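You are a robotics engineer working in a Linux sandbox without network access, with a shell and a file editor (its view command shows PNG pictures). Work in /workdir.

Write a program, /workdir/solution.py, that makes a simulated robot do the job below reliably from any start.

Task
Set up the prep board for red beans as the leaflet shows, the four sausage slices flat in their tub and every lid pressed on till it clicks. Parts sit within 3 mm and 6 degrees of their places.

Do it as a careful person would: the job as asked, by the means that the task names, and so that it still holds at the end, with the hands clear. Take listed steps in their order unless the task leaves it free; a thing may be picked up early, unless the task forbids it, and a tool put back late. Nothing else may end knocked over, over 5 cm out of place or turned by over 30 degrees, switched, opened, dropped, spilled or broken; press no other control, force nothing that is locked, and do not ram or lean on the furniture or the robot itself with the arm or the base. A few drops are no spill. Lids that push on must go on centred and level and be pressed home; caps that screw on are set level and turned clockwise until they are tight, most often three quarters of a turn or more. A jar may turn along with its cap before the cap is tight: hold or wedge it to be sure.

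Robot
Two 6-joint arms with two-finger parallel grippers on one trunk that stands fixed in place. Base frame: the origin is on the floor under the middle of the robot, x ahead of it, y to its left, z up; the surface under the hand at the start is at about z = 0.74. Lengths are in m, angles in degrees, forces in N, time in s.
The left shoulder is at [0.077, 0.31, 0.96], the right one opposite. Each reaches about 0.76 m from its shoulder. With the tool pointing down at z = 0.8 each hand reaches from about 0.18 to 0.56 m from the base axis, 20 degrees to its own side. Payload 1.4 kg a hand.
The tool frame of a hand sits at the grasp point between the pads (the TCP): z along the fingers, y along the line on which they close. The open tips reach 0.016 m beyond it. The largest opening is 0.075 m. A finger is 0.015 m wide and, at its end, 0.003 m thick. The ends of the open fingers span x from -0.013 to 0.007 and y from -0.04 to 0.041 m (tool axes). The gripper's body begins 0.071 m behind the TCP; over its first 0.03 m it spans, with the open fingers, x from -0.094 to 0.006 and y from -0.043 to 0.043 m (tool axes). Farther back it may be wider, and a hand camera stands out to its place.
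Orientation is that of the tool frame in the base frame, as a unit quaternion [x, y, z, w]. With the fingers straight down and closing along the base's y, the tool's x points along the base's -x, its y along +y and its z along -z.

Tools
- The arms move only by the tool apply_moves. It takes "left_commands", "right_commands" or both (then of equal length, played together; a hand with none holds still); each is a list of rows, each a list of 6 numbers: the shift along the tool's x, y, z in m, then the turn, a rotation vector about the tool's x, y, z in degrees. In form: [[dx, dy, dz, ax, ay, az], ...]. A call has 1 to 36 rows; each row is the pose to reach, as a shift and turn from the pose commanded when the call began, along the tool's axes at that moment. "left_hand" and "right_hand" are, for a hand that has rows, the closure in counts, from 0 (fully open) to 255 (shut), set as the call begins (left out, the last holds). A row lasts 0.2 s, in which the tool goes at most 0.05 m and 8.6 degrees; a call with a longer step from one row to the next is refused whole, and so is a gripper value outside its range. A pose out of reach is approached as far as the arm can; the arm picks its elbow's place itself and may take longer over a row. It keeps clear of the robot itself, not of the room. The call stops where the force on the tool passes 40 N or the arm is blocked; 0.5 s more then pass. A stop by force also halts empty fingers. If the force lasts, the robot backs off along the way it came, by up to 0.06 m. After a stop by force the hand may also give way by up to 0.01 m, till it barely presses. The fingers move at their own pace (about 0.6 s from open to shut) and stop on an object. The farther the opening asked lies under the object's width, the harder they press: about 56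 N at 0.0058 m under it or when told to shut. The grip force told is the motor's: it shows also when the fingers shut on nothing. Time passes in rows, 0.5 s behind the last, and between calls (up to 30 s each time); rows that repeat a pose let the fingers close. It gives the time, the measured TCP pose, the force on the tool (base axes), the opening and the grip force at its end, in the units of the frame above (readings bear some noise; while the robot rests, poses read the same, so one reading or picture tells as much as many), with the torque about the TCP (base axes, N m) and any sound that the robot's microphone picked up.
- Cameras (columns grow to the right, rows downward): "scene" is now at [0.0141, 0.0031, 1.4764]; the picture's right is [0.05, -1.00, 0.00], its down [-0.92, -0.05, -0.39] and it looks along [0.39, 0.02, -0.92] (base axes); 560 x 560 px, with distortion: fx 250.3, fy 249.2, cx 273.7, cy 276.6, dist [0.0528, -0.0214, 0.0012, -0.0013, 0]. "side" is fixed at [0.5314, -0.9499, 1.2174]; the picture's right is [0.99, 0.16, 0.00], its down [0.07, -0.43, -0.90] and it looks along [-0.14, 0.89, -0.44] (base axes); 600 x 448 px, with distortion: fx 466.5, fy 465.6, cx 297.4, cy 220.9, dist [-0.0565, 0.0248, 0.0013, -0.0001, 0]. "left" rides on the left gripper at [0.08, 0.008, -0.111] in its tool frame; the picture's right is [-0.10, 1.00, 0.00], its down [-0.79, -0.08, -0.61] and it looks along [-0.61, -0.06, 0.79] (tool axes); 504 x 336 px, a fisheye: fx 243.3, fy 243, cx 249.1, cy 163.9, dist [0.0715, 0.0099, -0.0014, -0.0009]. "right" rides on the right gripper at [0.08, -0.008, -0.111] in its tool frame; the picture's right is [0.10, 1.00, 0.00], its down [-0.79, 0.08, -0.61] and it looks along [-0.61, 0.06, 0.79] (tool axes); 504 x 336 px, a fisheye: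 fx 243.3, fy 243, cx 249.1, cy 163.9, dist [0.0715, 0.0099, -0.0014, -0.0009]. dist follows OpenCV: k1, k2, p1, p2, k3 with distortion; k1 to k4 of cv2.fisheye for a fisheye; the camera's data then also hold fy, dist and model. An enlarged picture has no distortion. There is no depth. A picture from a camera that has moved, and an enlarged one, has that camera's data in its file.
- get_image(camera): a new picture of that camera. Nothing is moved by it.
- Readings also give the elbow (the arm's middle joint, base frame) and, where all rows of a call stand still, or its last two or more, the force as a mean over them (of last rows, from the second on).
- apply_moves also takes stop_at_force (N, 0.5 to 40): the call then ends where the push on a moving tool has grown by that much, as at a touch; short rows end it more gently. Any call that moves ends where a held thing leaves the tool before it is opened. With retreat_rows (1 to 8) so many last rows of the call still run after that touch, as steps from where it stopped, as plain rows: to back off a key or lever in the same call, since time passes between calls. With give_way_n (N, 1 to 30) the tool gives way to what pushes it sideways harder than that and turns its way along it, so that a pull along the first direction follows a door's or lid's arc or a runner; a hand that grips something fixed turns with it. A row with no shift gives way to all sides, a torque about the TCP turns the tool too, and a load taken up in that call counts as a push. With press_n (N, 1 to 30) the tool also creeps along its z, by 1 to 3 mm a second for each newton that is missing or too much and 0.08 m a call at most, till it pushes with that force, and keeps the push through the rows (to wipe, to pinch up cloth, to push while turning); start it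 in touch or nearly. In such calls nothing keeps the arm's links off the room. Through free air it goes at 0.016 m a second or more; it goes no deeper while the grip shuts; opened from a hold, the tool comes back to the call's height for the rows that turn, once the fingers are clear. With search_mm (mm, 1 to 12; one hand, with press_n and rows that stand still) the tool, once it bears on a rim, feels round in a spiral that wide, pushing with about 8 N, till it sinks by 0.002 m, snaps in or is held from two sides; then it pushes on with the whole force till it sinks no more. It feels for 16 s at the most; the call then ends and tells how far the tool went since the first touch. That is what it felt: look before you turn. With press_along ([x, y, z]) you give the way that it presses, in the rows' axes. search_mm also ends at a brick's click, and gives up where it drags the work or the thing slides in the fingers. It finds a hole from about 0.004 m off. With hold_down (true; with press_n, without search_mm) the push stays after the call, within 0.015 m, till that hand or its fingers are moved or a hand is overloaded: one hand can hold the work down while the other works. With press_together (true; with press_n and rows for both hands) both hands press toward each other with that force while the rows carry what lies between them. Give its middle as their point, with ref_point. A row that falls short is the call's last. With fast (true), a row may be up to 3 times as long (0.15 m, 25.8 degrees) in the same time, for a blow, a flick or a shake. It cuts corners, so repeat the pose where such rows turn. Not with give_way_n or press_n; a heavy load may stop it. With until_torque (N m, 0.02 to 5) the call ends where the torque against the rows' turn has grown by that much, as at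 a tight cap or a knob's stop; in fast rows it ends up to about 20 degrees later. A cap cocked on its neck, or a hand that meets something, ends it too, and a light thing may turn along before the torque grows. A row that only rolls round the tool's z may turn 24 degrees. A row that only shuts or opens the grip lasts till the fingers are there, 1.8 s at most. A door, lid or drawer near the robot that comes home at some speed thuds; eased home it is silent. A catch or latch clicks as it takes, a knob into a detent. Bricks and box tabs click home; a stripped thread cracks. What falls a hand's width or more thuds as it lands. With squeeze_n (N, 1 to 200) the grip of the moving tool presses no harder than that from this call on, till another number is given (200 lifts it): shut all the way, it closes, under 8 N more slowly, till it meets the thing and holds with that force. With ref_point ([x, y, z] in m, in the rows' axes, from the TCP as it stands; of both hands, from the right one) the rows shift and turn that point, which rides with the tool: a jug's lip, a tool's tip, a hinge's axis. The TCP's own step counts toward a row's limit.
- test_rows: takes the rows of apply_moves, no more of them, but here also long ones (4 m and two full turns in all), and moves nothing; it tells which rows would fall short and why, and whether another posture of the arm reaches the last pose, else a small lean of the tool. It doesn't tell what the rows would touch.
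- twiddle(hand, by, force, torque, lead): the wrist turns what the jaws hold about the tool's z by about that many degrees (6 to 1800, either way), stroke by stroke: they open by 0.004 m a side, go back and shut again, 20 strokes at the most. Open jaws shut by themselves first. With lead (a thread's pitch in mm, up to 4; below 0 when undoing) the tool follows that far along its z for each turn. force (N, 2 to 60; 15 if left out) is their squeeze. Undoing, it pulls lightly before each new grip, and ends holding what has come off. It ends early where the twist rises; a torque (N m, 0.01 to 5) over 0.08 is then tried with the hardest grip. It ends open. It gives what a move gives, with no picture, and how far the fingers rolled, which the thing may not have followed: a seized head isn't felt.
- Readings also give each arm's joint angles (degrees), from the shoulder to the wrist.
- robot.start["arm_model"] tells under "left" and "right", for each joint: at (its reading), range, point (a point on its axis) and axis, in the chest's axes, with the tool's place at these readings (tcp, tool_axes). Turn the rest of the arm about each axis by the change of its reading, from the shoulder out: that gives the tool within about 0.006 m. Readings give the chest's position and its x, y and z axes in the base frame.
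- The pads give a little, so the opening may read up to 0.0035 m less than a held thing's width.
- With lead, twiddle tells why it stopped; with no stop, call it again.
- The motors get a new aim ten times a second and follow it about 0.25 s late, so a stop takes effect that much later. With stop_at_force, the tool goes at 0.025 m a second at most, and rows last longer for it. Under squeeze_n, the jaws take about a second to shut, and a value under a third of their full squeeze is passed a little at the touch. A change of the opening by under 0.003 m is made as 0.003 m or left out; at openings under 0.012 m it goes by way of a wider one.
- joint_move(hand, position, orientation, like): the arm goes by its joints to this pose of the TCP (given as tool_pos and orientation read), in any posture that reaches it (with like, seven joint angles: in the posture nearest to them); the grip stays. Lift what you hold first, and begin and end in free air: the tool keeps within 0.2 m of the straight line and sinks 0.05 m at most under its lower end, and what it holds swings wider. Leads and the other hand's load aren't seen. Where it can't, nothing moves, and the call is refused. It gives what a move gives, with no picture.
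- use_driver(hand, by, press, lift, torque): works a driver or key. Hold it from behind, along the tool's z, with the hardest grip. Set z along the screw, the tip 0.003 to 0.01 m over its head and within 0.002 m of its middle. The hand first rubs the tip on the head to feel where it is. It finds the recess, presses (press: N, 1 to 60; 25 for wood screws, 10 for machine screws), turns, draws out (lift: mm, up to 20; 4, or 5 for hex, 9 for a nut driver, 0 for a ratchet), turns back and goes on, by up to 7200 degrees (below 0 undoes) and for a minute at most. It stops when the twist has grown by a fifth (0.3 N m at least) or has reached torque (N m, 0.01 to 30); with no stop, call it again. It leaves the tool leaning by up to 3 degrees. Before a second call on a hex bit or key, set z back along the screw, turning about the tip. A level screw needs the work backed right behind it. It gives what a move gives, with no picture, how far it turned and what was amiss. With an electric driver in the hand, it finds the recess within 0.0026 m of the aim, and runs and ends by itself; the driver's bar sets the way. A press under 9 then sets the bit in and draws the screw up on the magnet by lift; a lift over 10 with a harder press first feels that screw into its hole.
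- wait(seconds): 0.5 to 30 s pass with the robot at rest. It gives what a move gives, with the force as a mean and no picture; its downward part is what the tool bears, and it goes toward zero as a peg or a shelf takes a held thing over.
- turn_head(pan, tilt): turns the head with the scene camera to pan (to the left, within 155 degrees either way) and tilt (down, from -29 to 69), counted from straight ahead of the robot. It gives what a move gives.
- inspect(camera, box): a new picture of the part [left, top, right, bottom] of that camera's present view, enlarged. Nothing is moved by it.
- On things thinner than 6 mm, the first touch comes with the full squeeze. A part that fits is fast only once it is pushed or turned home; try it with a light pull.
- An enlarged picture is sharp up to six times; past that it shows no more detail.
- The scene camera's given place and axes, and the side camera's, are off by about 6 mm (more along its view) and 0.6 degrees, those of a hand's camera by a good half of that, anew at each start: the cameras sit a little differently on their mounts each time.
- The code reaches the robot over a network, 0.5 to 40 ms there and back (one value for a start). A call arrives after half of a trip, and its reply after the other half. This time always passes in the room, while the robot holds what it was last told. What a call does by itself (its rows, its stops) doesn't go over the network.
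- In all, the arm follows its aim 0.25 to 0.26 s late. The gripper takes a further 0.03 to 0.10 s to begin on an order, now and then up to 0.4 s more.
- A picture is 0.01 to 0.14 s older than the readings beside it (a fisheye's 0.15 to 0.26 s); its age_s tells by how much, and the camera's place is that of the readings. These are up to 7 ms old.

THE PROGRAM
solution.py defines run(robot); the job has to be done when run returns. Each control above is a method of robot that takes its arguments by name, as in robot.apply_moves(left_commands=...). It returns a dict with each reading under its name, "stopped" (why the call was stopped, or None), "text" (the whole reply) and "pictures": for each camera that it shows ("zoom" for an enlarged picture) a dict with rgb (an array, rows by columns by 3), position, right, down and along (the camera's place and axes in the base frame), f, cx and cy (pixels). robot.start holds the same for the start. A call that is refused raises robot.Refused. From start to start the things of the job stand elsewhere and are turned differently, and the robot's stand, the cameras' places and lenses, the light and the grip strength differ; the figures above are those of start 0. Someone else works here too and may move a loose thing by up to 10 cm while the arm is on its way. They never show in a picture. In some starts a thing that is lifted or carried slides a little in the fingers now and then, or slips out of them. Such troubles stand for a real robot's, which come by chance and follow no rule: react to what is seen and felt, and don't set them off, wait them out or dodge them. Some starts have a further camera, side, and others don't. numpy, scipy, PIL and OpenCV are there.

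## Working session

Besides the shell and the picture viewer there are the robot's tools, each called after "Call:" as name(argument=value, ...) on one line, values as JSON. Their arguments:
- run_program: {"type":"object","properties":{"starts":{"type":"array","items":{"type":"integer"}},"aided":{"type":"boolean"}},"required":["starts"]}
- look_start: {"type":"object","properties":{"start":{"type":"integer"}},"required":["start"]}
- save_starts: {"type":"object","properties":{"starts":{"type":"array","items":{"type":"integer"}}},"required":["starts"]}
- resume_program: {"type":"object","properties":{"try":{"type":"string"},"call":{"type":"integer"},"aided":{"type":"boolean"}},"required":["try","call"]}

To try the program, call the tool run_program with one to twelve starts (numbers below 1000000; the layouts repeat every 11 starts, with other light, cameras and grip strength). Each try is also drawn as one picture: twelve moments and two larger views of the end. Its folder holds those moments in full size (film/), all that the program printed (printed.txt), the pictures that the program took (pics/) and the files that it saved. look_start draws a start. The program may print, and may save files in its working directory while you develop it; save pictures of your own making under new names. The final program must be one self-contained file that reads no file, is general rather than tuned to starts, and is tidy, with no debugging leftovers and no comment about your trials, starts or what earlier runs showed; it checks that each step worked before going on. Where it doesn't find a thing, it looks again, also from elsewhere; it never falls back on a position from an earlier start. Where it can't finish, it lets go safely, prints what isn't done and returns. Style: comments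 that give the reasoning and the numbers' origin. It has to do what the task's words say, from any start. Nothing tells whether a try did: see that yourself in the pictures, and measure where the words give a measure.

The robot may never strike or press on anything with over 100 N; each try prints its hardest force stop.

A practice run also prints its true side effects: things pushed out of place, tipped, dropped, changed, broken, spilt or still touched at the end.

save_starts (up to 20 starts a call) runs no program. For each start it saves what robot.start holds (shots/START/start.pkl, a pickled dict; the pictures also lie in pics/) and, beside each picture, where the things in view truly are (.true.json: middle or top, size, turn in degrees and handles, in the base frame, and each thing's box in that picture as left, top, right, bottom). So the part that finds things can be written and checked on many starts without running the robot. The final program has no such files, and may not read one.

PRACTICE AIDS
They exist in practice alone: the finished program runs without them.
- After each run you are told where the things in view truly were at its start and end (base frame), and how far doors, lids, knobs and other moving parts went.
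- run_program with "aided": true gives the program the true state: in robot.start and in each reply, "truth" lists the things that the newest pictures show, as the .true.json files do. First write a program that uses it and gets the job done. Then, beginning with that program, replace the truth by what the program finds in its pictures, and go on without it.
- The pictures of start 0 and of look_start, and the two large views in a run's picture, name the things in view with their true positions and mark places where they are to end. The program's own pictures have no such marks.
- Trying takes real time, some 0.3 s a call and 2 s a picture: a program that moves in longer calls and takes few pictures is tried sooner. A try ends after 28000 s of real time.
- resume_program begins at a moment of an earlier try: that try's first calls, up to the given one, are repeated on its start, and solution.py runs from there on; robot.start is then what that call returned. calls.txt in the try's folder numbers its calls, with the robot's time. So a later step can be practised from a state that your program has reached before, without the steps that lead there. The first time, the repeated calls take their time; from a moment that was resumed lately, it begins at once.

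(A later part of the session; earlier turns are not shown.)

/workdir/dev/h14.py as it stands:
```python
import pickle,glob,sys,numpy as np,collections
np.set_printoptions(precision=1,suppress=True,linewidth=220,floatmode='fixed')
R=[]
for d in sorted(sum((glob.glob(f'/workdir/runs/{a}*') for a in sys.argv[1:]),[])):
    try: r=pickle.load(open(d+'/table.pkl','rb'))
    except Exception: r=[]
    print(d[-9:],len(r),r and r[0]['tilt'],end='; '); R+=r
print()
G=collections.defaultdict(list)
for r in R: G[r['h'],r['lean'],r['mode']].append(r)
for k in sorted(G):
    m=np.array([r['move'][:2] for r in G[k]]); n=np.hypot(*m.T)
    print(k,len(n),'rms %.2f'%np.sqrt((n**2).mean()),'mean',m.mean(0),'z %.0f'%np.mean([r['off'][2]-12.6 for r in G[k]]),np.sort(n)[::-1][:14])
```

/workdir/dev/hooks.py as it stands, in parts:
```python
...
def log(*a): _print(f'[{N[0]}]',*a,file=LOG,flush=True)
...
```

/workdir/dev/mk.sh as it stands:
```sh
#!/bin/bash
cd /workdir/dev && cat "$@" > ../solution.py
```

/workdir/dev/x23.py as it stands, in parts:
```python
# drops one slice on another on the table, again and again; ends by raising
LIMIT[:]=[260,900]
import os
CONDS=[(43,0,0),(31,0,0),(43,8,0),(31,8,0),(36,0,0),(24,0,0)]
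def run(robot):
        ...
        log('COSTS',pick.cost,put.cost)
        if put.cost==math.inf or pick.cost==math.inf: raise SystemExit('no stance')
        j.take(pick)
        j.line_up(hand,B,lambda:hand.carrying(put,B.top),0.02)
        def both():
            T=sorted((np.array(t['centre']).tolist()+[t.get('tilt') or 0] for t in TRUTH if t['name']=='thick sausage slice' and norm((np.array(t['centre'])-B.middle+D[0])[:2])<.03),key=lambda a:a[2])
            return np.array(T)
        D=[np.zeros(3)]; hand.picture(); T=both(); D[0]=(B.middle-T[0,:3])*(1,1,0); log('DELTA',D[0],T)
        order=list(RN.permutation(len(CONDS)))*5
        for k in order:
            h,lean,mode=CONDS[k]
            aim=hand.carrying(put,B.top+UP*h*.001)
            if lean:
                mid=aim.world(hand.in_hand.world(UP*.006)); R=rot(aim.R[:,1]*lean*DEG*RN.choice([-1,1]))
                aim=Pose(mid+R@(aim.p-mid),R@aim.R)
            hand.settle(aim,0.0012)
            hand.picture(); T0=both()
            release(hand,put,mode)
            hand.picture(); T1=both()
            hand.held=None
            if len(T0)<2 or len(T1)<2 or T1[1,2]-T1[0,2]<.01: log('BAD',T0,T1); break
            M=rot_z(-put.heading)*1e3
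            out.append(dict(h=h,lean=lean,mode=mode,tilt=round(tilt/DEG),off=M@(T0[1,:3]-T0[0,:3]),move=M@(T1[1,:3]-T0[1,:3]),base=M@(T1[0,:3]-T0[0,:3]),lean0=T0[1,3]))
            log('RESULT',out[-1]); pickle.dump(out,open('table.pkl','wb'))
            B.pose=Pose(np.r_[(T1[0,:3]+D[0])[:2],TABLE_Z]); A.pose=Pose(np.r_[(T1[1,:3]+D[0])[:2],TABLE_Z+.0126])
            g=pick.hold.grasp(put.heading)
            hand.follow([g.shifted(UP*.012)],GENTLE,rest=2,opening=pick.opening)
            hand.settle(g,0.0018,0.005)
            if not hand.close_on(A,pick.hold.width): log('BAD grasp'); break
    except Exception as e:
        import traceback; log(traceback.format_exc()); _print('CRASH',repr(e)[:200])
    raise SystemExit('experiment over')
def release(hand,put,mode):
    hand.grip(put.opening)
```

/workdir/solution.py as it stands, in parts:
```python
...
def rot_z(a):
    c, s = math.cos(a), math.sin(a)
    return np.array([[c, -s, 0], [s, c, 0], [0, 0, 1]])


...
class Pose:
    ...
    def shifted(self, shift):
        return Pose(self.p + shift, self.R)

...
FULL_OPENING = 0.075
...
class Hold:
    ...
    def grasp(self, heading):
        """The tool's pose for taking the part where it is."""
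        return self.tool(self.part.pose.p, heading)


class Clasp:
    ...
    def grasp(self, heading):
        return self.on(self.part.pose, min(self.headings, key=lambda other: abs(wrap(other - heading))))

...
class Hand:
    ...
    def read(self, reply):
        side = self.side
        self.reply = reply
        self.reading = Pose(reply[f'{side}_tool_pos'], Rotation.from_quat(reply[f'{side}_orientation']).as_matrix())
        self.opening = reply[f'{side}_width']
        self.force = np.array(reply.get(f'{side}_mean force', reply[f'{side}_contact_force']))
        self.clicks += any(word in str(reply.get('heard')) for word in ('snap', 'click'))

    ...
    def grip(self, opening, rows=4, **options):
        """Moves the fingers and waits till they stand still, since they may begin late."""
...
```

```bash
cd /workdir/dev; python h13.py 061; grep -h -i -E "trouble|not done" ../runs/061*/printed.txt
```

```text
061_start79 1 r tilt 46 bite 2 w 0.0347 est [-0.8 -0.1 -2.1] true [ 0.0  0.0 -3.0] lean 0 seen [-0.3  0.1] |0.4| land [-0.9 -0.3] hand [0.8 0.9] 
061_start79 2 r tilt 0 bite 0 w 0.0369 est [-0.1  0.2 -1.3] true [0.0 0.0 0.0] lean 0 seen [-0.8  0.1] |0.8| land [-1.4 -0.1] hand [-0.3 -0.3] 
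061_start79 3 r tilt 10 bite 1 w 0.0367 est [ 0.5 -0.2  0.9] true [-0.6 -0.8  2.0] lean 1 seen [-0.4 -2.0] |2.0| land [-0.5 -2.2] hand [-0.1 -0.4] 
061_start79 4 r tilt 24 bite 1 w 0.0355 est [ 0.4 -0.0  2.2] true [ 1.4 -0.1  2.0] lean 0 seen [ 1.8 -0.1] |1.8| land [ 2.1 -0.9] hand [ 0.3 -0.2] 
061_start80 1 r tilt 38 bite 2 w 0.0358 est [ 0.0 -0.2 -1.8] true [-0.6 -0.8 -2.0] lean 1 seen [ 0.1 -0.4] |0.4| land [-0.6 -0.8] hand [ 0.5 -0.4] 
061_start80 2 r tilt 46 bite 2 w 0.037 est [ 0.1  0.2 -1.6] true [-0.8  0.6 -2.0] lean 1 seen [1.5 0.4] |1.6| land [1.4 0.1] hand [ 0.8 -0.4] 
061_start80 3 r tilt 38 bite 2 w 0.037 est [ 0.2  0.5 -0.9] true [ 2.2 -0.5  0.0] lean 0 seen [3.8 0.6] |3.9| land [4.2 0.4] hand [1.0 0.4] 
061_start80 4 r tilt 38 bite 2 w 0.037 est [-0.5 -0.4 -0.4] true [-0.8  0.6  0.0] lean 1 seen [-1.0  1.0] |1.4| land [-0.8  0.6] hand [ 0.8 -0.5] 
061_start81 1 r tilt 38 bite 2 w 0.0359 est [0.7 0.4 0.1] true [0.5 0.9 0.0] lean 0 seen [-0.1  1.0] |1.0| land [-0.4  1.4] hand [-0.4 -0.7] 
061_start81 2 r tilt 38 bite 2 w 0.0363 est [-0.3  0.3 -0.5] true [ 0.0  0.0 -1.0] lean 0 seen [-0.1  0.0] |0.1| land [0.0 0.0] hand [ 0.4 -0.1] 
061_start81 3 r tilt 38 bite 2 w 0.0366 est [ 0.3 -0.1 -0.7] true [-0.9  0.5  0.0] lean 1 seen [ 0.6 -0.1] |0.6| land [1.4 0.4] hand [ 0.4 -0.1] 
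061_start81 4 l tilt 34 bite 2 w 0.0344 est [0.0 0.1 2.3] true [ 0.3 -0.9  2.0] lean 0 seen [-0.5 -0.1] |0.5| land [0.0 0.0] hand [0.4 0.6] 
061_start82 1 l tilt 10 bite 1 w 0.0356 est [ 0.1  0.2 -0.7] true [-0.5  0.9  1.0] lean 0 seen [-0.7  0.0] |0.7| land [-0.5  0.9] hand [ 0.4 -0.1] 
061_start82 2 l tilt 10 bite 1 w 0.0356 est [ 0.8  0.7 -1.5] true [0.4 1.4 0.0] lean 0 seen [1.7 1.1] |2.0| land [1.7 1.0] hand [-1.7  0.6] 
061_start82 3 l tilt 55 bite -2 w 0.0351 est [-0.5  0.4  1.6] true [2.8 1.5 2.0] lean 1 seen [4.5 1.8] |4.9| land [4.8 1.9] hand [ 1.3 -1.4] 
061_start82 4 l tilt 10 bite 1 w 0.0356 est [ 0.0  0.2 -1.9] true [ 0.0  0.0 -1.0] lean 0 seen [-2.2  0.9] |2.4| land [-2.7  0.7] hand [-0.3  0.1] 
061_start83 1 r tilt 18 bite 1 w 0.0355 est [-0.1 -0.1 -0.6] true [0.0 0.0 0.0] lean 0 seen [-1.2 -0.8] |1.4| land [-1.0  0.2] hand [1.1 0.5] 
061_start83 2 r tilt 24 bite 1 w 0.0358 est [-0.2 -0.3  2.1] true [-0.2 -1.0  2.0] lean 0 seen [-0.4 -0.4] |0.6| land [0.0 0.0] hand [-0.1  0.2] 
061_start83 3 r tilt 18 bite 1 w 0.037 est [0.3 0.7 1.3] true [ 1.0 -0.2  1.0] lean 0 seen [-0.0 -0.2] |0.2| land [0.0 0.0] hand [-0.1  0.3] 
061_start83 4 r tilt -12 bite -1 w 0.0358 est [-0.0  0.4  1.1] true [ 0.9 -0.3  2.0] lean 0 seen [0.6 0.9] |1.0| land [1.3 0.6] hand [-0.0 -0.2] 
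061_start84 1 r tilt 18 bite 1 w 0.0351 est [ 0.1 -0.3 -1.5] true [-0.1 -1.4 -1.0] lean 0 seen [-0.9 -1.0] |1.3| land [-1.5 -1.3] hand [-0.2  0.6] 
061_start84 2 r tilt 0 bite 0 w 0.0365 est [0.4 0.1 0.1] true [0.0 0.0 2.0] lean 0 seen [ 4.0 -0.2] |4.0| land [3.6 0.4] hand [0.1 0.5] 
061_start84 3 r tilt 0 bite 0 w 0.0354 est [0.3 0.1 1.8] true [0.0 0.0 3.0] lean 1 seen [2.2 0.2] |2.2| land [2.2 0.5] hand [0.0 0.1] 
061_start84 4 r tilt 0 bite 0 w 0.0368 est [ 0.1  0.3 -0.7] true [-0.6  0.8  1.0] lean 0 seen [-0.6 -0.7] |0.9| land [0.0 0.0] hand [-0.0 -0.3] 
061_start85 1 r tilt 18 bite 1 w 0.0355 est [ 1.0 -0.2 -1.7] true [ 0.6 -0.8 -1.0] lean 0 seen [ 1.3 -4.7] |4.9| land [ 1.8 -3.7] hand [-0.5 -0.0] 
061_start85 2 l tilt 46 bite 2 w 0.0365 est [ 0.0 -0.7 -0.0] true [ 0.6 -1.3  0.0] lean 0 seen [-0.6 -0.3] |0.7| land [-0.3 -0.9] hand [ 0.3 -0.2] 
061_start85 3 r tilt 0 bite 0 w 0.0358 est [ 0.6 -0.2 -0.1] true [0.0 0.0 0.0] lean 0 seen [-1.7 -2.1] |2.7| land [-1.8 -1.3] hand [-0.2  0.4] 
061_start85 4 r tilt 10 bite 1 w 0.0358 est [-0.3 -0.7 -0.3] true [-1.4  0.1  1.0] lean 1 seen [-2.3 -0.4] |2.3| land [-1.4  0.1] hand [-1.9  0.1] 
061_start86 1 r tilt 10 bite 1 w 0.0357 est [-0.1  0.7  2.0] true [ 1.0 -0.2  2.0] lean 0 seen [-0.9  0.5] |1.0| land [-1.0  0.2] hand [-0.6 -0.0] 
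061_start86 2 r tilt 10 bite 1 w 0.0357 est [-0.1  0.7 -0.5] true [0.0 0.0 0.0] lean 0 seen [0.7 2.3] |2.4| land [1.3 1.8] hand [ 0.4 -0.6] 
061_start86 3 r tilt 46 bite 2 w 0.036 est [ 1.0 -0.5  0.3] true [ 1.0 -0.2  0.0] lean 0 seen [-1.3  1.0] |1.7| land [-0.8  1.2] hand [0.1 0.5] 
061_start86 4 r tilt 10 bite 1 w 0.0371 est [ 0.9 -0.0 -0.7] true [ 1.2  0.8 -1.0] lean 0 seen [1.3 0.4] |1.4| land [2.1 0.6] hand [-0.4 -0.1] 
061_start87 1 r tilt 34 bite 2 w 0.0356 est [ 0.7 -0.3 -1.3] true [ 0.4 -1.4 -1.0] lean 0 seen [-0.3 -1.0] |1.0| land [-0.5 -0.9] hand [-0.1 -0.3] 
061_start87 2 r tilt 29 bite 1 w 0.037 est [-0.3 -0.3 -0.7] true [-1.0 -1.7  0.0] lean 1 seen [-0.3 -1.5] |1.6| land [ 0.4 -1.4] hand [0.2 0.8] 
061_start87 3 r tilt 29 bite 1 w 0.035 est [-0.7 -0.2  1.2] true [-0.5 -0.9  2.0] lean 0 seen [-0.8 -2.5] |2.7| land [-0.1 -2.2] hand [ 1.3 -0.1] 
061_start87 4 r tilt 29 bite 1 w 0.0343 est [-0.7 -0.3  1.3] true [-0.5 -0.9  2.0] lean 0 seen [-1.9 -0.8] |2.0| land [-1.4 -0.4] hand [0.1 0.9] 
061_start88 1 l tilt 29 bite 1 w 0.034 est [0.0 0.5 0.3] true [-0.5  0.9  1.0] lean 1 seen [-1.1  0.1] |1.1| land [-1.4  0.4] hand [ 0.5 -0.9] 
061_start88 2 l tilt 29 bite 1 w 0.0356 est [ 0.2  0.3 -1.7] true [ 0.5 -0.9 -2.0] lean 1 seen [-1.1  0.1] |1.1| land [-1.4  0.4] hand [ 0.9 -0.2] 
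061_start88 3 r tilt 42 bite 2 w 0.0359 est [ 0.2 -0.1  0.8] true [0.1 2.2 1.0] lean 1 seen [-0.4  0.3] |0.5| land [-0.9  0.5] hand [ 1.0 -0.3] 
061_start88 4 r tilt 29 bite 1 w 0.0362 est [ 0.1  0.2 -0.1] true [ 0.9 -0.5  0.0] lean 0 seen [ 0.5 -0.1] |0.5| land [ 0.9 -0.5] hand [0.2 0.0] 
061_start89 1 l tilt 38 bite 2 w 0.036 est [0.4 0.1 1.1] true [ 1.4 -0.4  1.0] lean 0 seen [ 1.1 -0.6] |1.3| land [ 0.5 -0.9] hand [-0.2 -0.1] 
061_start89 2 r tilt 42 bite 2 w 0.0357 est [0.2 0.3 0.6] true [ 0.9 -0.5  1.0] lean 0 seen [-0.3 -2.9] |2.9| land [-0.1 -2.2] hand [-0.2 -0.2] 
061_start89 3 l tilt 46 bite 2 w 0.0365 est [-0.3 -0.2  0.3] true [-1.4  0.4  1.0] lean 0 seen [-1.1  0.2] |1.2| land [-0.9 -0.5] hand [0.1 0.5] 
061_start89 4 l tilt 38 bite 2 w 0.0357 est [-0.5  0.1 -0.1] true [0.0 0.0 0.0] lean 0 seen [-0.8  0.4] |0.9| land [0.0 0.0] hand [ 1.2 -0.1] 
est mean [0.10 0.05] std [0.44 0.35]
true-est mean [ 0.07 -0.14] std [0.84 0.76]
seen-est mean [-0.06 -0.27] std [1.47 1.13]
seen-true mean [-0.13 -0.13] std [1.24 1.09]
seen mean [ 0.04 -0.22] std [1.51 1.22]
land mean [ 0.16 -0.14] std [1.58 1.09]
n 44 rms 1.9526432008393155 sorted [4.90 4.85 3.98 3.90 2.91 2.68 2.66 2.39 2.36 2.32]
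```

```bash
cd /workdir/dev; cp ../src_bak11/*.py ../src/
python - <<'E'
s=open('x23.py').read()
s=s.replace("CONDS=[(43,0,0),(31,0,0),(43,8,0),(31,8,0),(36,0,0),(24,0,0)]","CONDS=[(43,0,0),(43,0,1),(43,0,2),(43,0,3)]")
s=s.replace("order=list(RN.permutation(len(CONDS)))*5","order=list(RN.permutation(len(CONDS)))*8")
s=s.replace("g=pick.hold.grasp(put.heading)\n","g=pick.hold.grasp(put.heading).shifted(rot_z(put.heading)@(RN.normal()*.0008,0,0))\n")
s=s.replace("    hand.grip(put.opening)\n","""    if mode==0: hand.grip(put.opening)
    if mode==1: hand.grip(put.opening-.005)
    if mode==2: hand.grip(FULL_OPENING)
    if mode==3: hand.grip(FULL_OPENING,squeeze_n=6)
    log('MODE',mode,hand.opening)
""")
s=s.replace("LIMIT[:]=[260,900]","LIMIT[:]=[250,480]")
open('x24.py','w').write(s)
E
./mk.sh ../src/s*.py hooks.py x24.py; python -c "import ast;ast.parse(open('../solution.py').read())"
```

```text
(no output)
```

Call:
run_program(starts=[79,80,81,82,83,84,85,87], aided=true)

```text
start 79: the program crashed; ended at 358 s after 251 calls; force stops 0; side effects: none; picture: runs/062_start79/film.png
truly, at the start (base frame, m): prep board middle [0.431, -0.012, 0.751], turned -176.0 degrees; celery tub middle [0.343, 0.364, 0.77], turned 56.0 degrees; pepper tub middle [0.366, 0.14, 0.77], turned -16.0 degrees; onion tub middle [0.707, 0.389, 0.77], turned -75.0 degrees; sausage tub middle [0.49, 0.407, 0.77], turned -149.0 degrees; cajun seasoning jar middle [0.476, 0.198, 0.768], turned -157.0 degrees; black pepper jar middle [0.76, 0.238, 0.768], turned -154.0 degrees; bouillon jar middle [0.668, 0.069, 0.768], turned -45.0 degrees; thyme jar middle [0.639, 0.278, 0.768], turned -116.0 degrees; thick sausage slice middle [0.516, -0.517, 0.746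], turned 40.0 degrees; thick sausage slice middle [0.664, -0.119, 0.746], turned 72.0 degrees; thick sausage slice middle [0.617, -0.29, 0.746], turned 154.0 degrees; thick sausage slice middle [0.304, -0.309, 0.746], turned 83.0 degrees; tub lid middle [0.563, -0.445, 0.747], turned 89.0 degrees; tub lid middle [0.735, -0.446, 0.747], turned -49.0 degrees; tub lid middle [0.393, -0.471, 0.747], turned 68.0 degrees
truly, at the end (base frame, m): prep board middle [0.431, -0.012, 0.751], turned -176.0 degrees; celery tub middle [0.343, 0.364, 0.77], turned 56.0 degrees; pepper tub middle [0.366, 0.14, 0.77], turned -16.0 degrees; onion tub middle [0.707, 0.389, 0.77], turned -75.0 degrees; sausage tub middle [0.49, 0.407, 0.77], turned -149.0 degrees; cajun seasoning jar middle [0.476, 0.198, 0.768], turned -157.0 degrees; black pepper jar middle [0.76, 0.238, 0.768], turned -154.0 degrees; bouillon jar middle [0.668, 0.069, 0.768], turned -45.0 degrees; thyme jar middle [0.639, 0.278, 0.768], turned -116.0 degrees; thick sausage slice middle [0.304, -0.311, 0.759], turned 133.0 degrees; thick sausage slice middle [0.664, -0.119, 0.746], turned 72.0 degrees; thick sausage slice middle [0.617, -0.29, 0.746], turned 154.0 degrees; thick sausage slice middle [0.305, -0.31, 0.746], turned 84.0 degrees; tub lid middle [0.563, -0.445, 0.747], turned 89.0 degrees; tub lid middle [0.735, -0.446, 0.747], turned -49.0 degrees; tub lid middle [0.393, -0.471, 0.747], turned 68.0 degrees
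limit

start 80: the program crashed; ended at 357 s after 251 calls; force stops 0; side effects: pb slice broken; picture: runs/062_start80/film.png
truly, at the start (base frame, m): prep board middle [0.449, -0.002, 0.751], turned 6.0 degrees; celery tub middle [0.694, 0.234, 0.77], turned 101.0 degrees; pepper tub middle [0.363, 0.323, 0.77], turned 133.0 degrees; onion tub middle [0.664, 0.383, 0.77], turned 155.0 degrees; sausage tub middle [0.462, 0.158, 0.77], turned -29.0 degrees; cajun seasoning jar middle [0.511, 0.308, 0.768], turned 41.0 degrees; black pepper jar middle [0.692, 0.145, 0.768], turned -93.0 degrees; bouillon jar middle [0.459, 0.495, 0.768], turned -171.0 degrees; thyme jar middle [0.364, 0.194, 0.768], turned 41.0 degrees; thick sausage slice middle [0.553, -0.261, 0.75], turned -85.0 degrees; thick sausage slice middle [0.585, -0.352, 0.746], turned -8.0 degrees; thick sausage slice middle [0.39, -0.283, 0.746], turned -80.0 degrees; thick sausage slice middle [0.673, -0.023, 0.746], turned -40.0 degrees; tub lid middle [0.674, -0.238, 0.747], turned 115.0 degrees; tub lid middle [0.751, -0.393, 0.747], turned 78.0 degrees; tub lid middle [0.444, -0.392, 0.747], turned 35.0 degrees
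truly, at the end (base frame, m): prep board middle [0.449, -0.002, 0.751], turned 6.0 degrees; celery tub middle [0.694, 0.234, 0.77], turned 101.0 degrees; pepper tub middle [0.363, 0.323, 0.77], turned 133.0 degrees; onion tub middle [0.664, 0.383, 0.77], turned 155.0 degrees; sausage tub middle [0.462, 0.158, 0.77], turned -29.0 degrees; cajun seasoning jar middle [0.511, 0.308, 0.768], turned 41.0 degrees; black pepper jar middle [0.692, 0.145, 0.768], turned -93.0 degrees; bouillon jar middle [0.459, 0.495, 0.768], turned -171.0 degrees; thyme jar middle [0.364, 0.194, 0.768], turned 41.0 degrees; thick sausage slice middle [0.39, -0.286, 0.759], turned -73.0 degrees; thick sausage slice middle [0.585, -0.352, 0.746], turned -8.0 degrees; thick sausage slice middle [0.389, -0.285, 0.746], turned -79.0 degrees; thick sausage slice middle [0.673, -0.023, 0.746], turned -40.0 degrees; tub lid middle [0.674, -0.238, 0.747], turned 115.0 degrees; tub lid middle [0.751, -0.393, 0.747], turned 78.0 degrees; tub lid middle [0.444, -0.392, 0.747], turned 35.0 degrees
limit

start 81: the program crashed; ended at 357 s after 251 calls; force stops 0; side effects: pb slice is still touched; picture: runs/062_start81/film.png
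truly, at the start (base frame, m): prep board middle [0.457, -0.002, 0.751], turned -6.0 degrees; celery tub middle [0.506, 0.371, 0.77], turned -66.0 degrees; pepper tub middle [0.375, 0.213, 0.77], turned 59.0 degrees; onion tub middle [0.615, 0.158, 0.77], turned -8.0 degrees; sausage tub middle [0.724, 0.371, 0.77], turned -94.0 degrees; cajun seasoning jar middle [0.527, 0.173, 0.768], turned -42.0 degrees; black pepper jar middle [0.512, 0.477, 0.768], turned 97.0 degrees; bouillon jar middle [0.292, 0.267, 0.768], turned -121.0 degrees; thyme jar middle [0.642, 0.364, 0.768], turned -57.0 degrees; thick sausage slice middle [0.464, -0.4, 0.746], turned 6.0 degrees; thick sausage slice middle [0.647, -0.153, 0.746], turned -140.0 degrees; thick sausage slice middle [0.384, -0.144, 0.746], turned 126.0 degrees; thick sausage slice middle [0.536, -0.244, 0.75], turned 87.0 degrees; tub lid middle [0.282, -0.265, 0.747], turned -134.0 degrees; tub lid middle [0.676, -0.396, 0.747], turned -102.0 degrees; tub lid middle [0.734, -0.506, 0.747], turned 86.0 degrees
truly, at the end (base frame, m): prep board middle [0.457, -0.002, 0.751], turned -6.0 degrees; celery tub middle [0.506, 0.371, 0.77], turned -66.0 degrees; pepper tub middle [0.375, 0.213, 0.77], turned 59.0 degrees; onion tub middle [0.615, 0.158, 0.77], turned -8.0 degrees; sausage tub middle [0.724, 0.371, 0.77], turned -94.0 degrees; cajun seasoning jar middle [0.527, 0.173, 0.768], turned -42.0 degrees; black pepper jar middle [0.512, 0.477, 0.768], turned 97.0 degrees; bouillon jar middle [0.292, 0.267, 0.768], turned -121.0 degrees; thyme jar middle [0.642, 0.364, 0.768], turned -57.0 degrees; thick sausage slice middle [0.463, -0.4, 0.746], turned 5.0 degrees; thick sausage slice middle [0.647, -0.153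, 0.746], turned -140.0 degrees; thick sausage slice middle [0.384, -0.144, 0.746], turned 126.0 degrees; thick sausage slice middle [0.463, -0.399, 0.8], turned 74.0 degrees; tub lid middle [0.282, -0.265, 0.747], turned -134.0 degrees; tub lid middle [0.676, -0.396, 0.747], turned -102.0 degrees; tub lid middle [0.734, -0.506, 0.747], turned 86.0 degrees
limit

start 82: the program crashed; ended at 352 s after 251 calls; force stops 0; side effects: pb slice is still touched; picture: runs/062_start82/film.png
truly, at the start (base frame, m): prep board middle [0.453, 0.022, 0.751], turned 37.0 degrees; celery tub middle [0.663, 0.318, 0.77], turned 38.0 degrees; pepper tub middle [0.561, 0.249, 0.77], turned -141.0 degrees; onion tub middle [0.538, 0.357, 0.77], turned -160.0 degrees; sausage tub middle [0.472, 0.272, 0.77], turned -167.0 degrees; cajun seasoning jar middle [0.398, 0.339, 0.768], turned 22.0 degrees; black pepper jar middle [0.446, 0.475, 0.768], turned 69.0 degrees; bouillon jar middle [0.742, 0.253, 0.768], turned 134.0 degrees; thyme jar middle [0.368, 0.256, 0.768], turned -134.0 degrees; thick sausage slice middle [0.612, -0.199, 0.746], turned 172.0 degrees; thick sausage slice middle [0.518, -0.42, 0.746], turned -110.0 degrees; thick sausage slice middle [0.51, -0.263, 0.751], turned 134.0 degrees; thick sausage slice middle [0.298, -0.292, 0.746], turned 102.0 degrees; tub lid middle [0.692, -0.366, 0.747], turned -21.0 degrees; tub lid middle [0.527, -0.546, 0.747], turned 9.0 degrees; tub lid middle [0.419, -0.481, 0.747], turned 50.0 degrees
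truly, at the end (base frame, m): prep board middle [0.453, 0.022, 0.751], turned 37.0 degrees; celery tub middle [0.663, 0.318, 0.77], turned 38.0 degrees; pepper tub middle [0.561, 0.249, 0.77], turned -141.0 degrees; onion tub middle [0.538, 0.357, 0.77], turned -160.0 degrees; sausage tub middle [0.472, 0.272, 0.77], turned -167.0 degrees; cajun seasoning jar middle [0.398, 0.339, 0.768], turned 22.0 degrees; black pepper jar middle [0.446, 0.475, 0.768], turned 69.0 degrees; bouillon jar middle [0.742, 0.253, 0.768], turned 134.0 degrees; thyme jar middle [0.368, 0.256, 0.768], turned -134.0 degrees; thick sausage slice middle [0.612, -0.199, 0.746], turned 172.0 degrees; thick sausage slice middle [0.52, -0.42, 0.746], turned -110.0 degrees; thick sausage slice middle [0.519, -0.421, 0.801], turned 104.0 degrees; thick sausage slice middle [0.298, -0.292, 0.746], turned 102.0 degrees; tub lid middle [0.692, -0.366, 0.747], turned -21.0 degrees; tub lid middle [0.527, -0.546, 0.747], turned 9.0 degrees; tub lid middle [0.419, -0.481, 0.747], turned 50.0 degrees
limit

start 83: the program crashed; ended at 357 s after 251 calls; force stops 0; side effects: none; picture: runs/062_start83/film.png
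truly, at the start (base frame, m): prep board middle [0.516, -0.118, 0.751], turned -89.0 degrees; celery tub middle [0.595, 0.295, 0.77], turned -165.0 degrees; pepper tub middle [0.412, 0.343, 0.77], turned -20.0 degrees; onion tub middle [0.505, 0.123, 0.77], turned -128.0 degrees; sausage tub middle [0.367, 0.144, 0.77], turned 83.0 degrees; cajun seasoning jar middle [0.682, 0.12, 0.768], turned 19.0 degrees; black pepper jar middle [0.727, 0.255, 0.768], turned 12.0 degrees; bouillon jar middle [0.64, -0.052, 0.768], turned 109.0 degrees; thyme jar middle [0.356, 0.034, 0.768], turned -19.0 degrees; thick sausage slice middle [0.364, -0.515, 0.746], turned 147.0 degrees; thick sausage slice middle [0.314, -0.176, 0.746], turned -150.0 degrees; thick sausage slice middle [0.601, -0.327, 0.746], turned -169.0 degrees; thick sausage slice middle [0.255, -0.303, 0.746], turned -113.0 degrees; tub lid middle [0.332, -0.254, 0.747], turned 10.0 degrees; tub lid middle [0.613, -0.468, 0.747], turned 44.0 degrees; tub lid middle [0.482, -0.523, 0.747], turned 89.0 degrees
truly, at the end (base frame, m): prep board middle [0.516, -0.118, 0.751], turned -89.0 degrees; celery tub middle [0.595, 0.295, 0.77], turned -165.0 degrees; pepper tub middle [0.412, 0.343, 0.77], turned -20.0 degrees; onion tub middle [0.505, 0.123, 0.77], turned -128.0 degrees; sausage tub middle [0.367, 0.144, 0.77], turned 83.0 degrees; cajun seasoning jar middle [0.682, 0.12, 0.768], turned 19.0 degrees; black pepper jar middle [0.727, 0.255, 0.768], turned 12.0 degrees; bouillon jar middle [0.64, -0.052, 0.768], turned 109.0 degrees; thyme jar middle [0.356, 0.034, 0.768], turned -19.0 degrees; thick sausage slice middle [0.363, -0.515, 0.746], turned 147.0 degrees; thick sausage slice middle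 [0.363, -0.516, 0.759], turned 82.0 degrees; thick sausage slice middle [0.601, -0.327, 0.746], turned -169.0 degrees; thick sausage slice middle [0.255, -0.303, 0.746], turned -113.0 degrees; tub lid middle [0.332, -0.254, 0.747], turned 10.0 degrees; tub lid middle [0.613, -0.468, 0.747], turned 44.0 degrees; tub lid middle [0.482, -0.523, 0.747], turned 89.0 degrees
limit

start 84: the program crashed; ended at 349 s after 251 calls; force stops 0; side effects: pb slice is still touched; picture: runs/062_start84/film.png
truly, at the start (base frame, m): prep board middle [0.438, 0.044, 0.751], turned -172.0 degrees; celery tub middle [0.696, 0.233, 0.77], turned -139.0 degrees; pepper tub middle [0.4, 0.33, 0.77], turned 59.0 degrees; onion tub middle [0.563, -0.146, 0.77], turned 4.0 degrees; sausage tub middle [0.634, 0.423, 0.77], turned -8.0 degrees; cajun seasoning jar middle [0.382, 0.194, 0.768], turned 164.0 degrees; black pepper jar middle [0.615, 0.208, 0.768], turned 22.0 degrees; bouillon jar middle [0.565, 0.351, 0.768], turned 18.0 degrees; thyme jar middle [0.531, 0.21, 0.768], turned -24.0 degrees; thick sausage slice middle [0.523, -0.488, 0.746], turned 78.0 degrees; thick sausage slice middle [0.29, -0.276, 0.746], turned -121.0 degrees; thick sausage slice middle [0.442, -0.305, 0.75], turned -135.0 degrees; thick sausage slice middle [0.431, -0.125, 0.746], turned 170.0 degrees; tub lid middle [0.644, -0.267, 0.747], turned -14.0 degrees; tub lid middle [0.751, -0.373, 0.747], turned -35.0 degrees; tub lid middle [0.387, -0.481, 0.747], turned 43.0 degrees
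truly, at the end (base frame, m): prep board middle [0.438, 0.044, 0.751], turned -172.0 degrees; celery tub middle [0.696, 0.233, 0.77], turned -139.0 degrees; pepper tub middle [0.4, 0.33, 0.77], turned 59.0 degrees; onion tub middle [0.563, -0.146, 0.77], turned 4.0 degrees; sausage tub middle [0.634, 0.423, 0.77], turned -8.0 degrees; cajun seasoning jar middle [0.382, 0.194, 0.768], turned 164.0 degrees; black pepper jar middle [0.615, 0.208, 0.768], turned 22.0 degrees; bouillon jar middle [0.565, 0.351, 0.768], turned 18.0 degrees; thyme jar middle [0.531, 0.21, 0.768], turned -24.0 degrees; thick sausage slice middle [0.523, -0.488, 0.746], turned 78.0 degrees; thick sausage slice middle [0.29, -0.276, 0.746], turned -121.0 degrees; thick sausage slice middle [0.433, -0.126, 0.8], turned -85.0 degrees; thick sausage slice middle [0.431, -0.126, 0.746], turned 170.0 degrees; tub lid middle [0.644, -0.267, 0.747], turned -14.0 degrees; tub lid middle [0.751, -0.373, 0.747], turned -35.0 degrees; tub lid middle [0.387, -0.481, 0.747], turned 43.0 degrees
limit

start 85: the program crashed; ended at 349 s after 251 calls; force stops 0; side effects: none; picture: runs/062_start85/film.png
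truly, at the start (base frame, m): prep board middle [0.448, 0.091, 0.751], turned 175.0 degrees; celery tub middle [0.784, 0.445, 0.77], turned -166.0 degrees; pepper tub middle [0.677, 0.241, 0.77], turned 61.0 degrees; onion tub middle [0.392, 0.373, 0.77], turned 46.0 degrees; sausage tub middle [0.458, 0.511, 0.77], turned -140.0 degrees; cajun seasoning jar middle [0.642, 0.602, 0.768], turned 180.0 degrees; black pepper jar middle [0.468, 0.242, 0.768], turned 80.0 degrees; bouillon jar middle [0.396, 0.593, 0.768], turned -67.0 degrees; thyme jar middle [0.667, 0.096, 0.768], turned -63.0 degrees; thick sausage slice middle [0.562, -0.411, 0.746], turned 173.0 degrees; thick sausage slice middle [0.536, -0.166, 0.75], turned 131.0 degrees; thick sausage slice middle [0.667, 0.026, 0.746], turned 44.0 degrees; thick sausage slice middle [0.417, -0.253, 0.746], turned 114.0 degrees; tub lid middle [0.707, -0.073, 0.747], turned 36.0 degrees; tub lid middle [0.687, -0.379, 0.747], turned -133.0 degrees; tub lid middle [0.531, -0.307, 0.747], turned 60.0 degrees
truly, at the end (base frame, m): prep board middle [0.448, 0.091, 0.751], turned 175.0 degrees; celery tub middle [0.784, 0.445, 0.77], turned -166.0 degrees; pepper tub middle [0.677, 0.241, 0.77], turned 61.0 degrees; onion tub middle [0.392, 0.373, 0.77], turned 46.0 degrees; sausage tub middle [0.458, 0.511, 0.77], turned -140.0 degrees; cajun seasoning jar middle [0.642, 0.602, 0.768], turned 180.0 degrees; black pepper jar middle [0.468, 0.242, 0.768], turned 80.0 degrees; bouillon jar middle [0.396, 0.593, 0.768], turned -67.0 degrees; thyme jar middle [0.667, 0.096, 0.768], turned -63.0 degrees; thick sausage slice middle [0.562, -0.411, 0.746], turned 173.0 degrees; thick sausage slice middle [0.417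, -0.255, 0.759], turned 141.0 degrees; thick sausage slice middle [0.667, 0.026, 0.746], turned 44.0 degrees; thick sausage slice middle [0.417, -0.255, 0.746], turned 114.0 degrees; tub lid middle [0.707, -0.073, 0.747], turned 36.0 degrees; tub lid middle [0.687, -0.379, 0.747], turned -133.0 degrees; tub lid middle [0.531, -0.307, 0.747], turned 60.0 degrees
limit

start 87: the program crashed; ended at 121 s after 80 calls; force stops 0; side effects: none; picture: runs/062_start87/film.png
truly, at the start (base frame, m): prep board middle [0.509, 0.085, 0.751], turned -88.0 degrees; celery tub middle [0.7, 0.425, 0.77], turned 104.0 degrees; pepper tub middle [0.361, 0.31, 0.77], turned -113.0 degrees; onion tub middle [0.65, 0.196, 0.77], turned -100.0 degrees; sausage tub middle [0.593, 0.528, 0.77], turned -93.0 degrees; cajun seasoning jar middle [0.726, 0.52, 0.768], turned -44.0 degrees; black pepper jar middle [0.499, 0.332, 0.768], turned 87.0 degrees; bouillon jar middle [0.606, 0.375, 0.768], turned -6.0 degrees; thyme jar middle [0.494, 0.497, 0.768], turned 91.0 degrees; thick sausage slice middle [0.496, -0.301, 0.746], turned 7.0 degrees; thick sausage slice middle [0.366, 0.076, 0.746], turned -150.0 degrees; thick sausage slice middle [0.419, -0.144, 0.746], turned -47.0 degrees; thick sausage slice middle [0.294, 0.109, 0.746], turned -83.0 degrees; tub lid middle [0.657, -0.123, 0.747], turned 29.0 degrees; tub lid middle [0.641, -0.389, 0.747], turned -145.0 degrees; tub lid middle [0.38, -0.379, 0.747], turned -17.0 degrees
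truly, at the end (base frame, m): prep board middle [0.509, 0.085, 0.751], turned -88.0 degrees; celery tub middle [0.7, 0.425, 0.77], turned 104.0 degrees; pepper tub middle [0.361, 0.31, 0.77], turned -113.0 degrees; onion tub middle [0.65, 0.196, 0.77], turned -100.0 degrees; sausage tub middle [0.593, 0.528, 0.77], turned -93.0 degrees; cajun seasoning jar middle [0.726, 0.52, 0.768], turned -44.0 degrees; black pepper jar middle [0.499, 0.332, 0.768], turned 87.0 degrees; bouillon jar middle [0.606, 0.375, 0.768], turned -6.0 degrees; thyme jar middle [0.494, 0.497, 0.768], turned 91.0 degrees; thick sausage slice middle [0.495, -0.303, 0.746], turned 7.0 degrees; thick sausage slice middle [0.366, 0.076, 0.746], turned -150.0 degrees; thick sausage slice middle [0.419, -0.144, 0.746], turned -47.0 degrees; thick sausage slice middle [0.494, -0.306, 0.759], turned -146.0 degrees; tub lid middle [0.657, -0.123, 0.747], turned 29.0 degrees; tub lid middle [0.641, -0.389, 0.747], turned -145.0 degrees; tub lid middle [0.38, -0.379, 0.747], turned -17.0 degrees
CRASH Trouble('the right hand stopped in row 7 (right hand): the held thing left the tool')
experiment over
```

```bash
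cd /workdir/dev; ./mk.sh ../src/s*.py; python h14.py 062
```

```text
2_start79 27 10; 2_start80 25 10; 2_start81 26 10; 2_start82 26 38; 2_start83 27 38; 2_start84 26 10; 2_start85 25 38; 2_start87 5 10; 
(43, 0, 0) 47 rms 1.03 mean [-0.3  0.1] z 42 [3.6 2.2 2.2 2.2 2.0 1.4 1.4 1.4 1.4 1.0 1.0 1.0 1.0 1.0]
(43, 0, 1) 46 rms 0.72 mean [-0.1 -0.1] z 42 [2.2 2.2 2.0 1.0 1.0 1.0 1.0 1.0 1.0 1.0 1.0 1.0 1.0 0.0]
(43, 0, 2) 47 rms 1.01 mean [-0.2 -0.0] z 42 [3.2 3.0 2.2 2.2 1.4 1.4 1.4 1.4 1.0 1.0 1.0 1.0 1.0 1.0]
(43, 0, 3) 47 rms 0.90 mean [-0.3  0.0] z 42 [3.2 2.2 2.2 2.2 2.0 1.4 1.4 1.0 1.0 1.0 1.0 1.0 0.0 0.0]
```

```bash
cd /workdir/dev; diff -r ../src ../src_bak11 && ./mk.sh ../src/s*.py && cp ../solution.py final_063.py; python tidy.py 2>&1 | tail -8; grep -c -E "truth|pickle|open\(" ../solution.py; wc -l ../solution.py
```

```text
unused import numpy
unused def run
unused arg edges eye
unused arg crossing grow
['    """The prep board. Its pose is that of the middle of its top face; x runs', 'def run(robot):']
0
2789 ../solution.py
```

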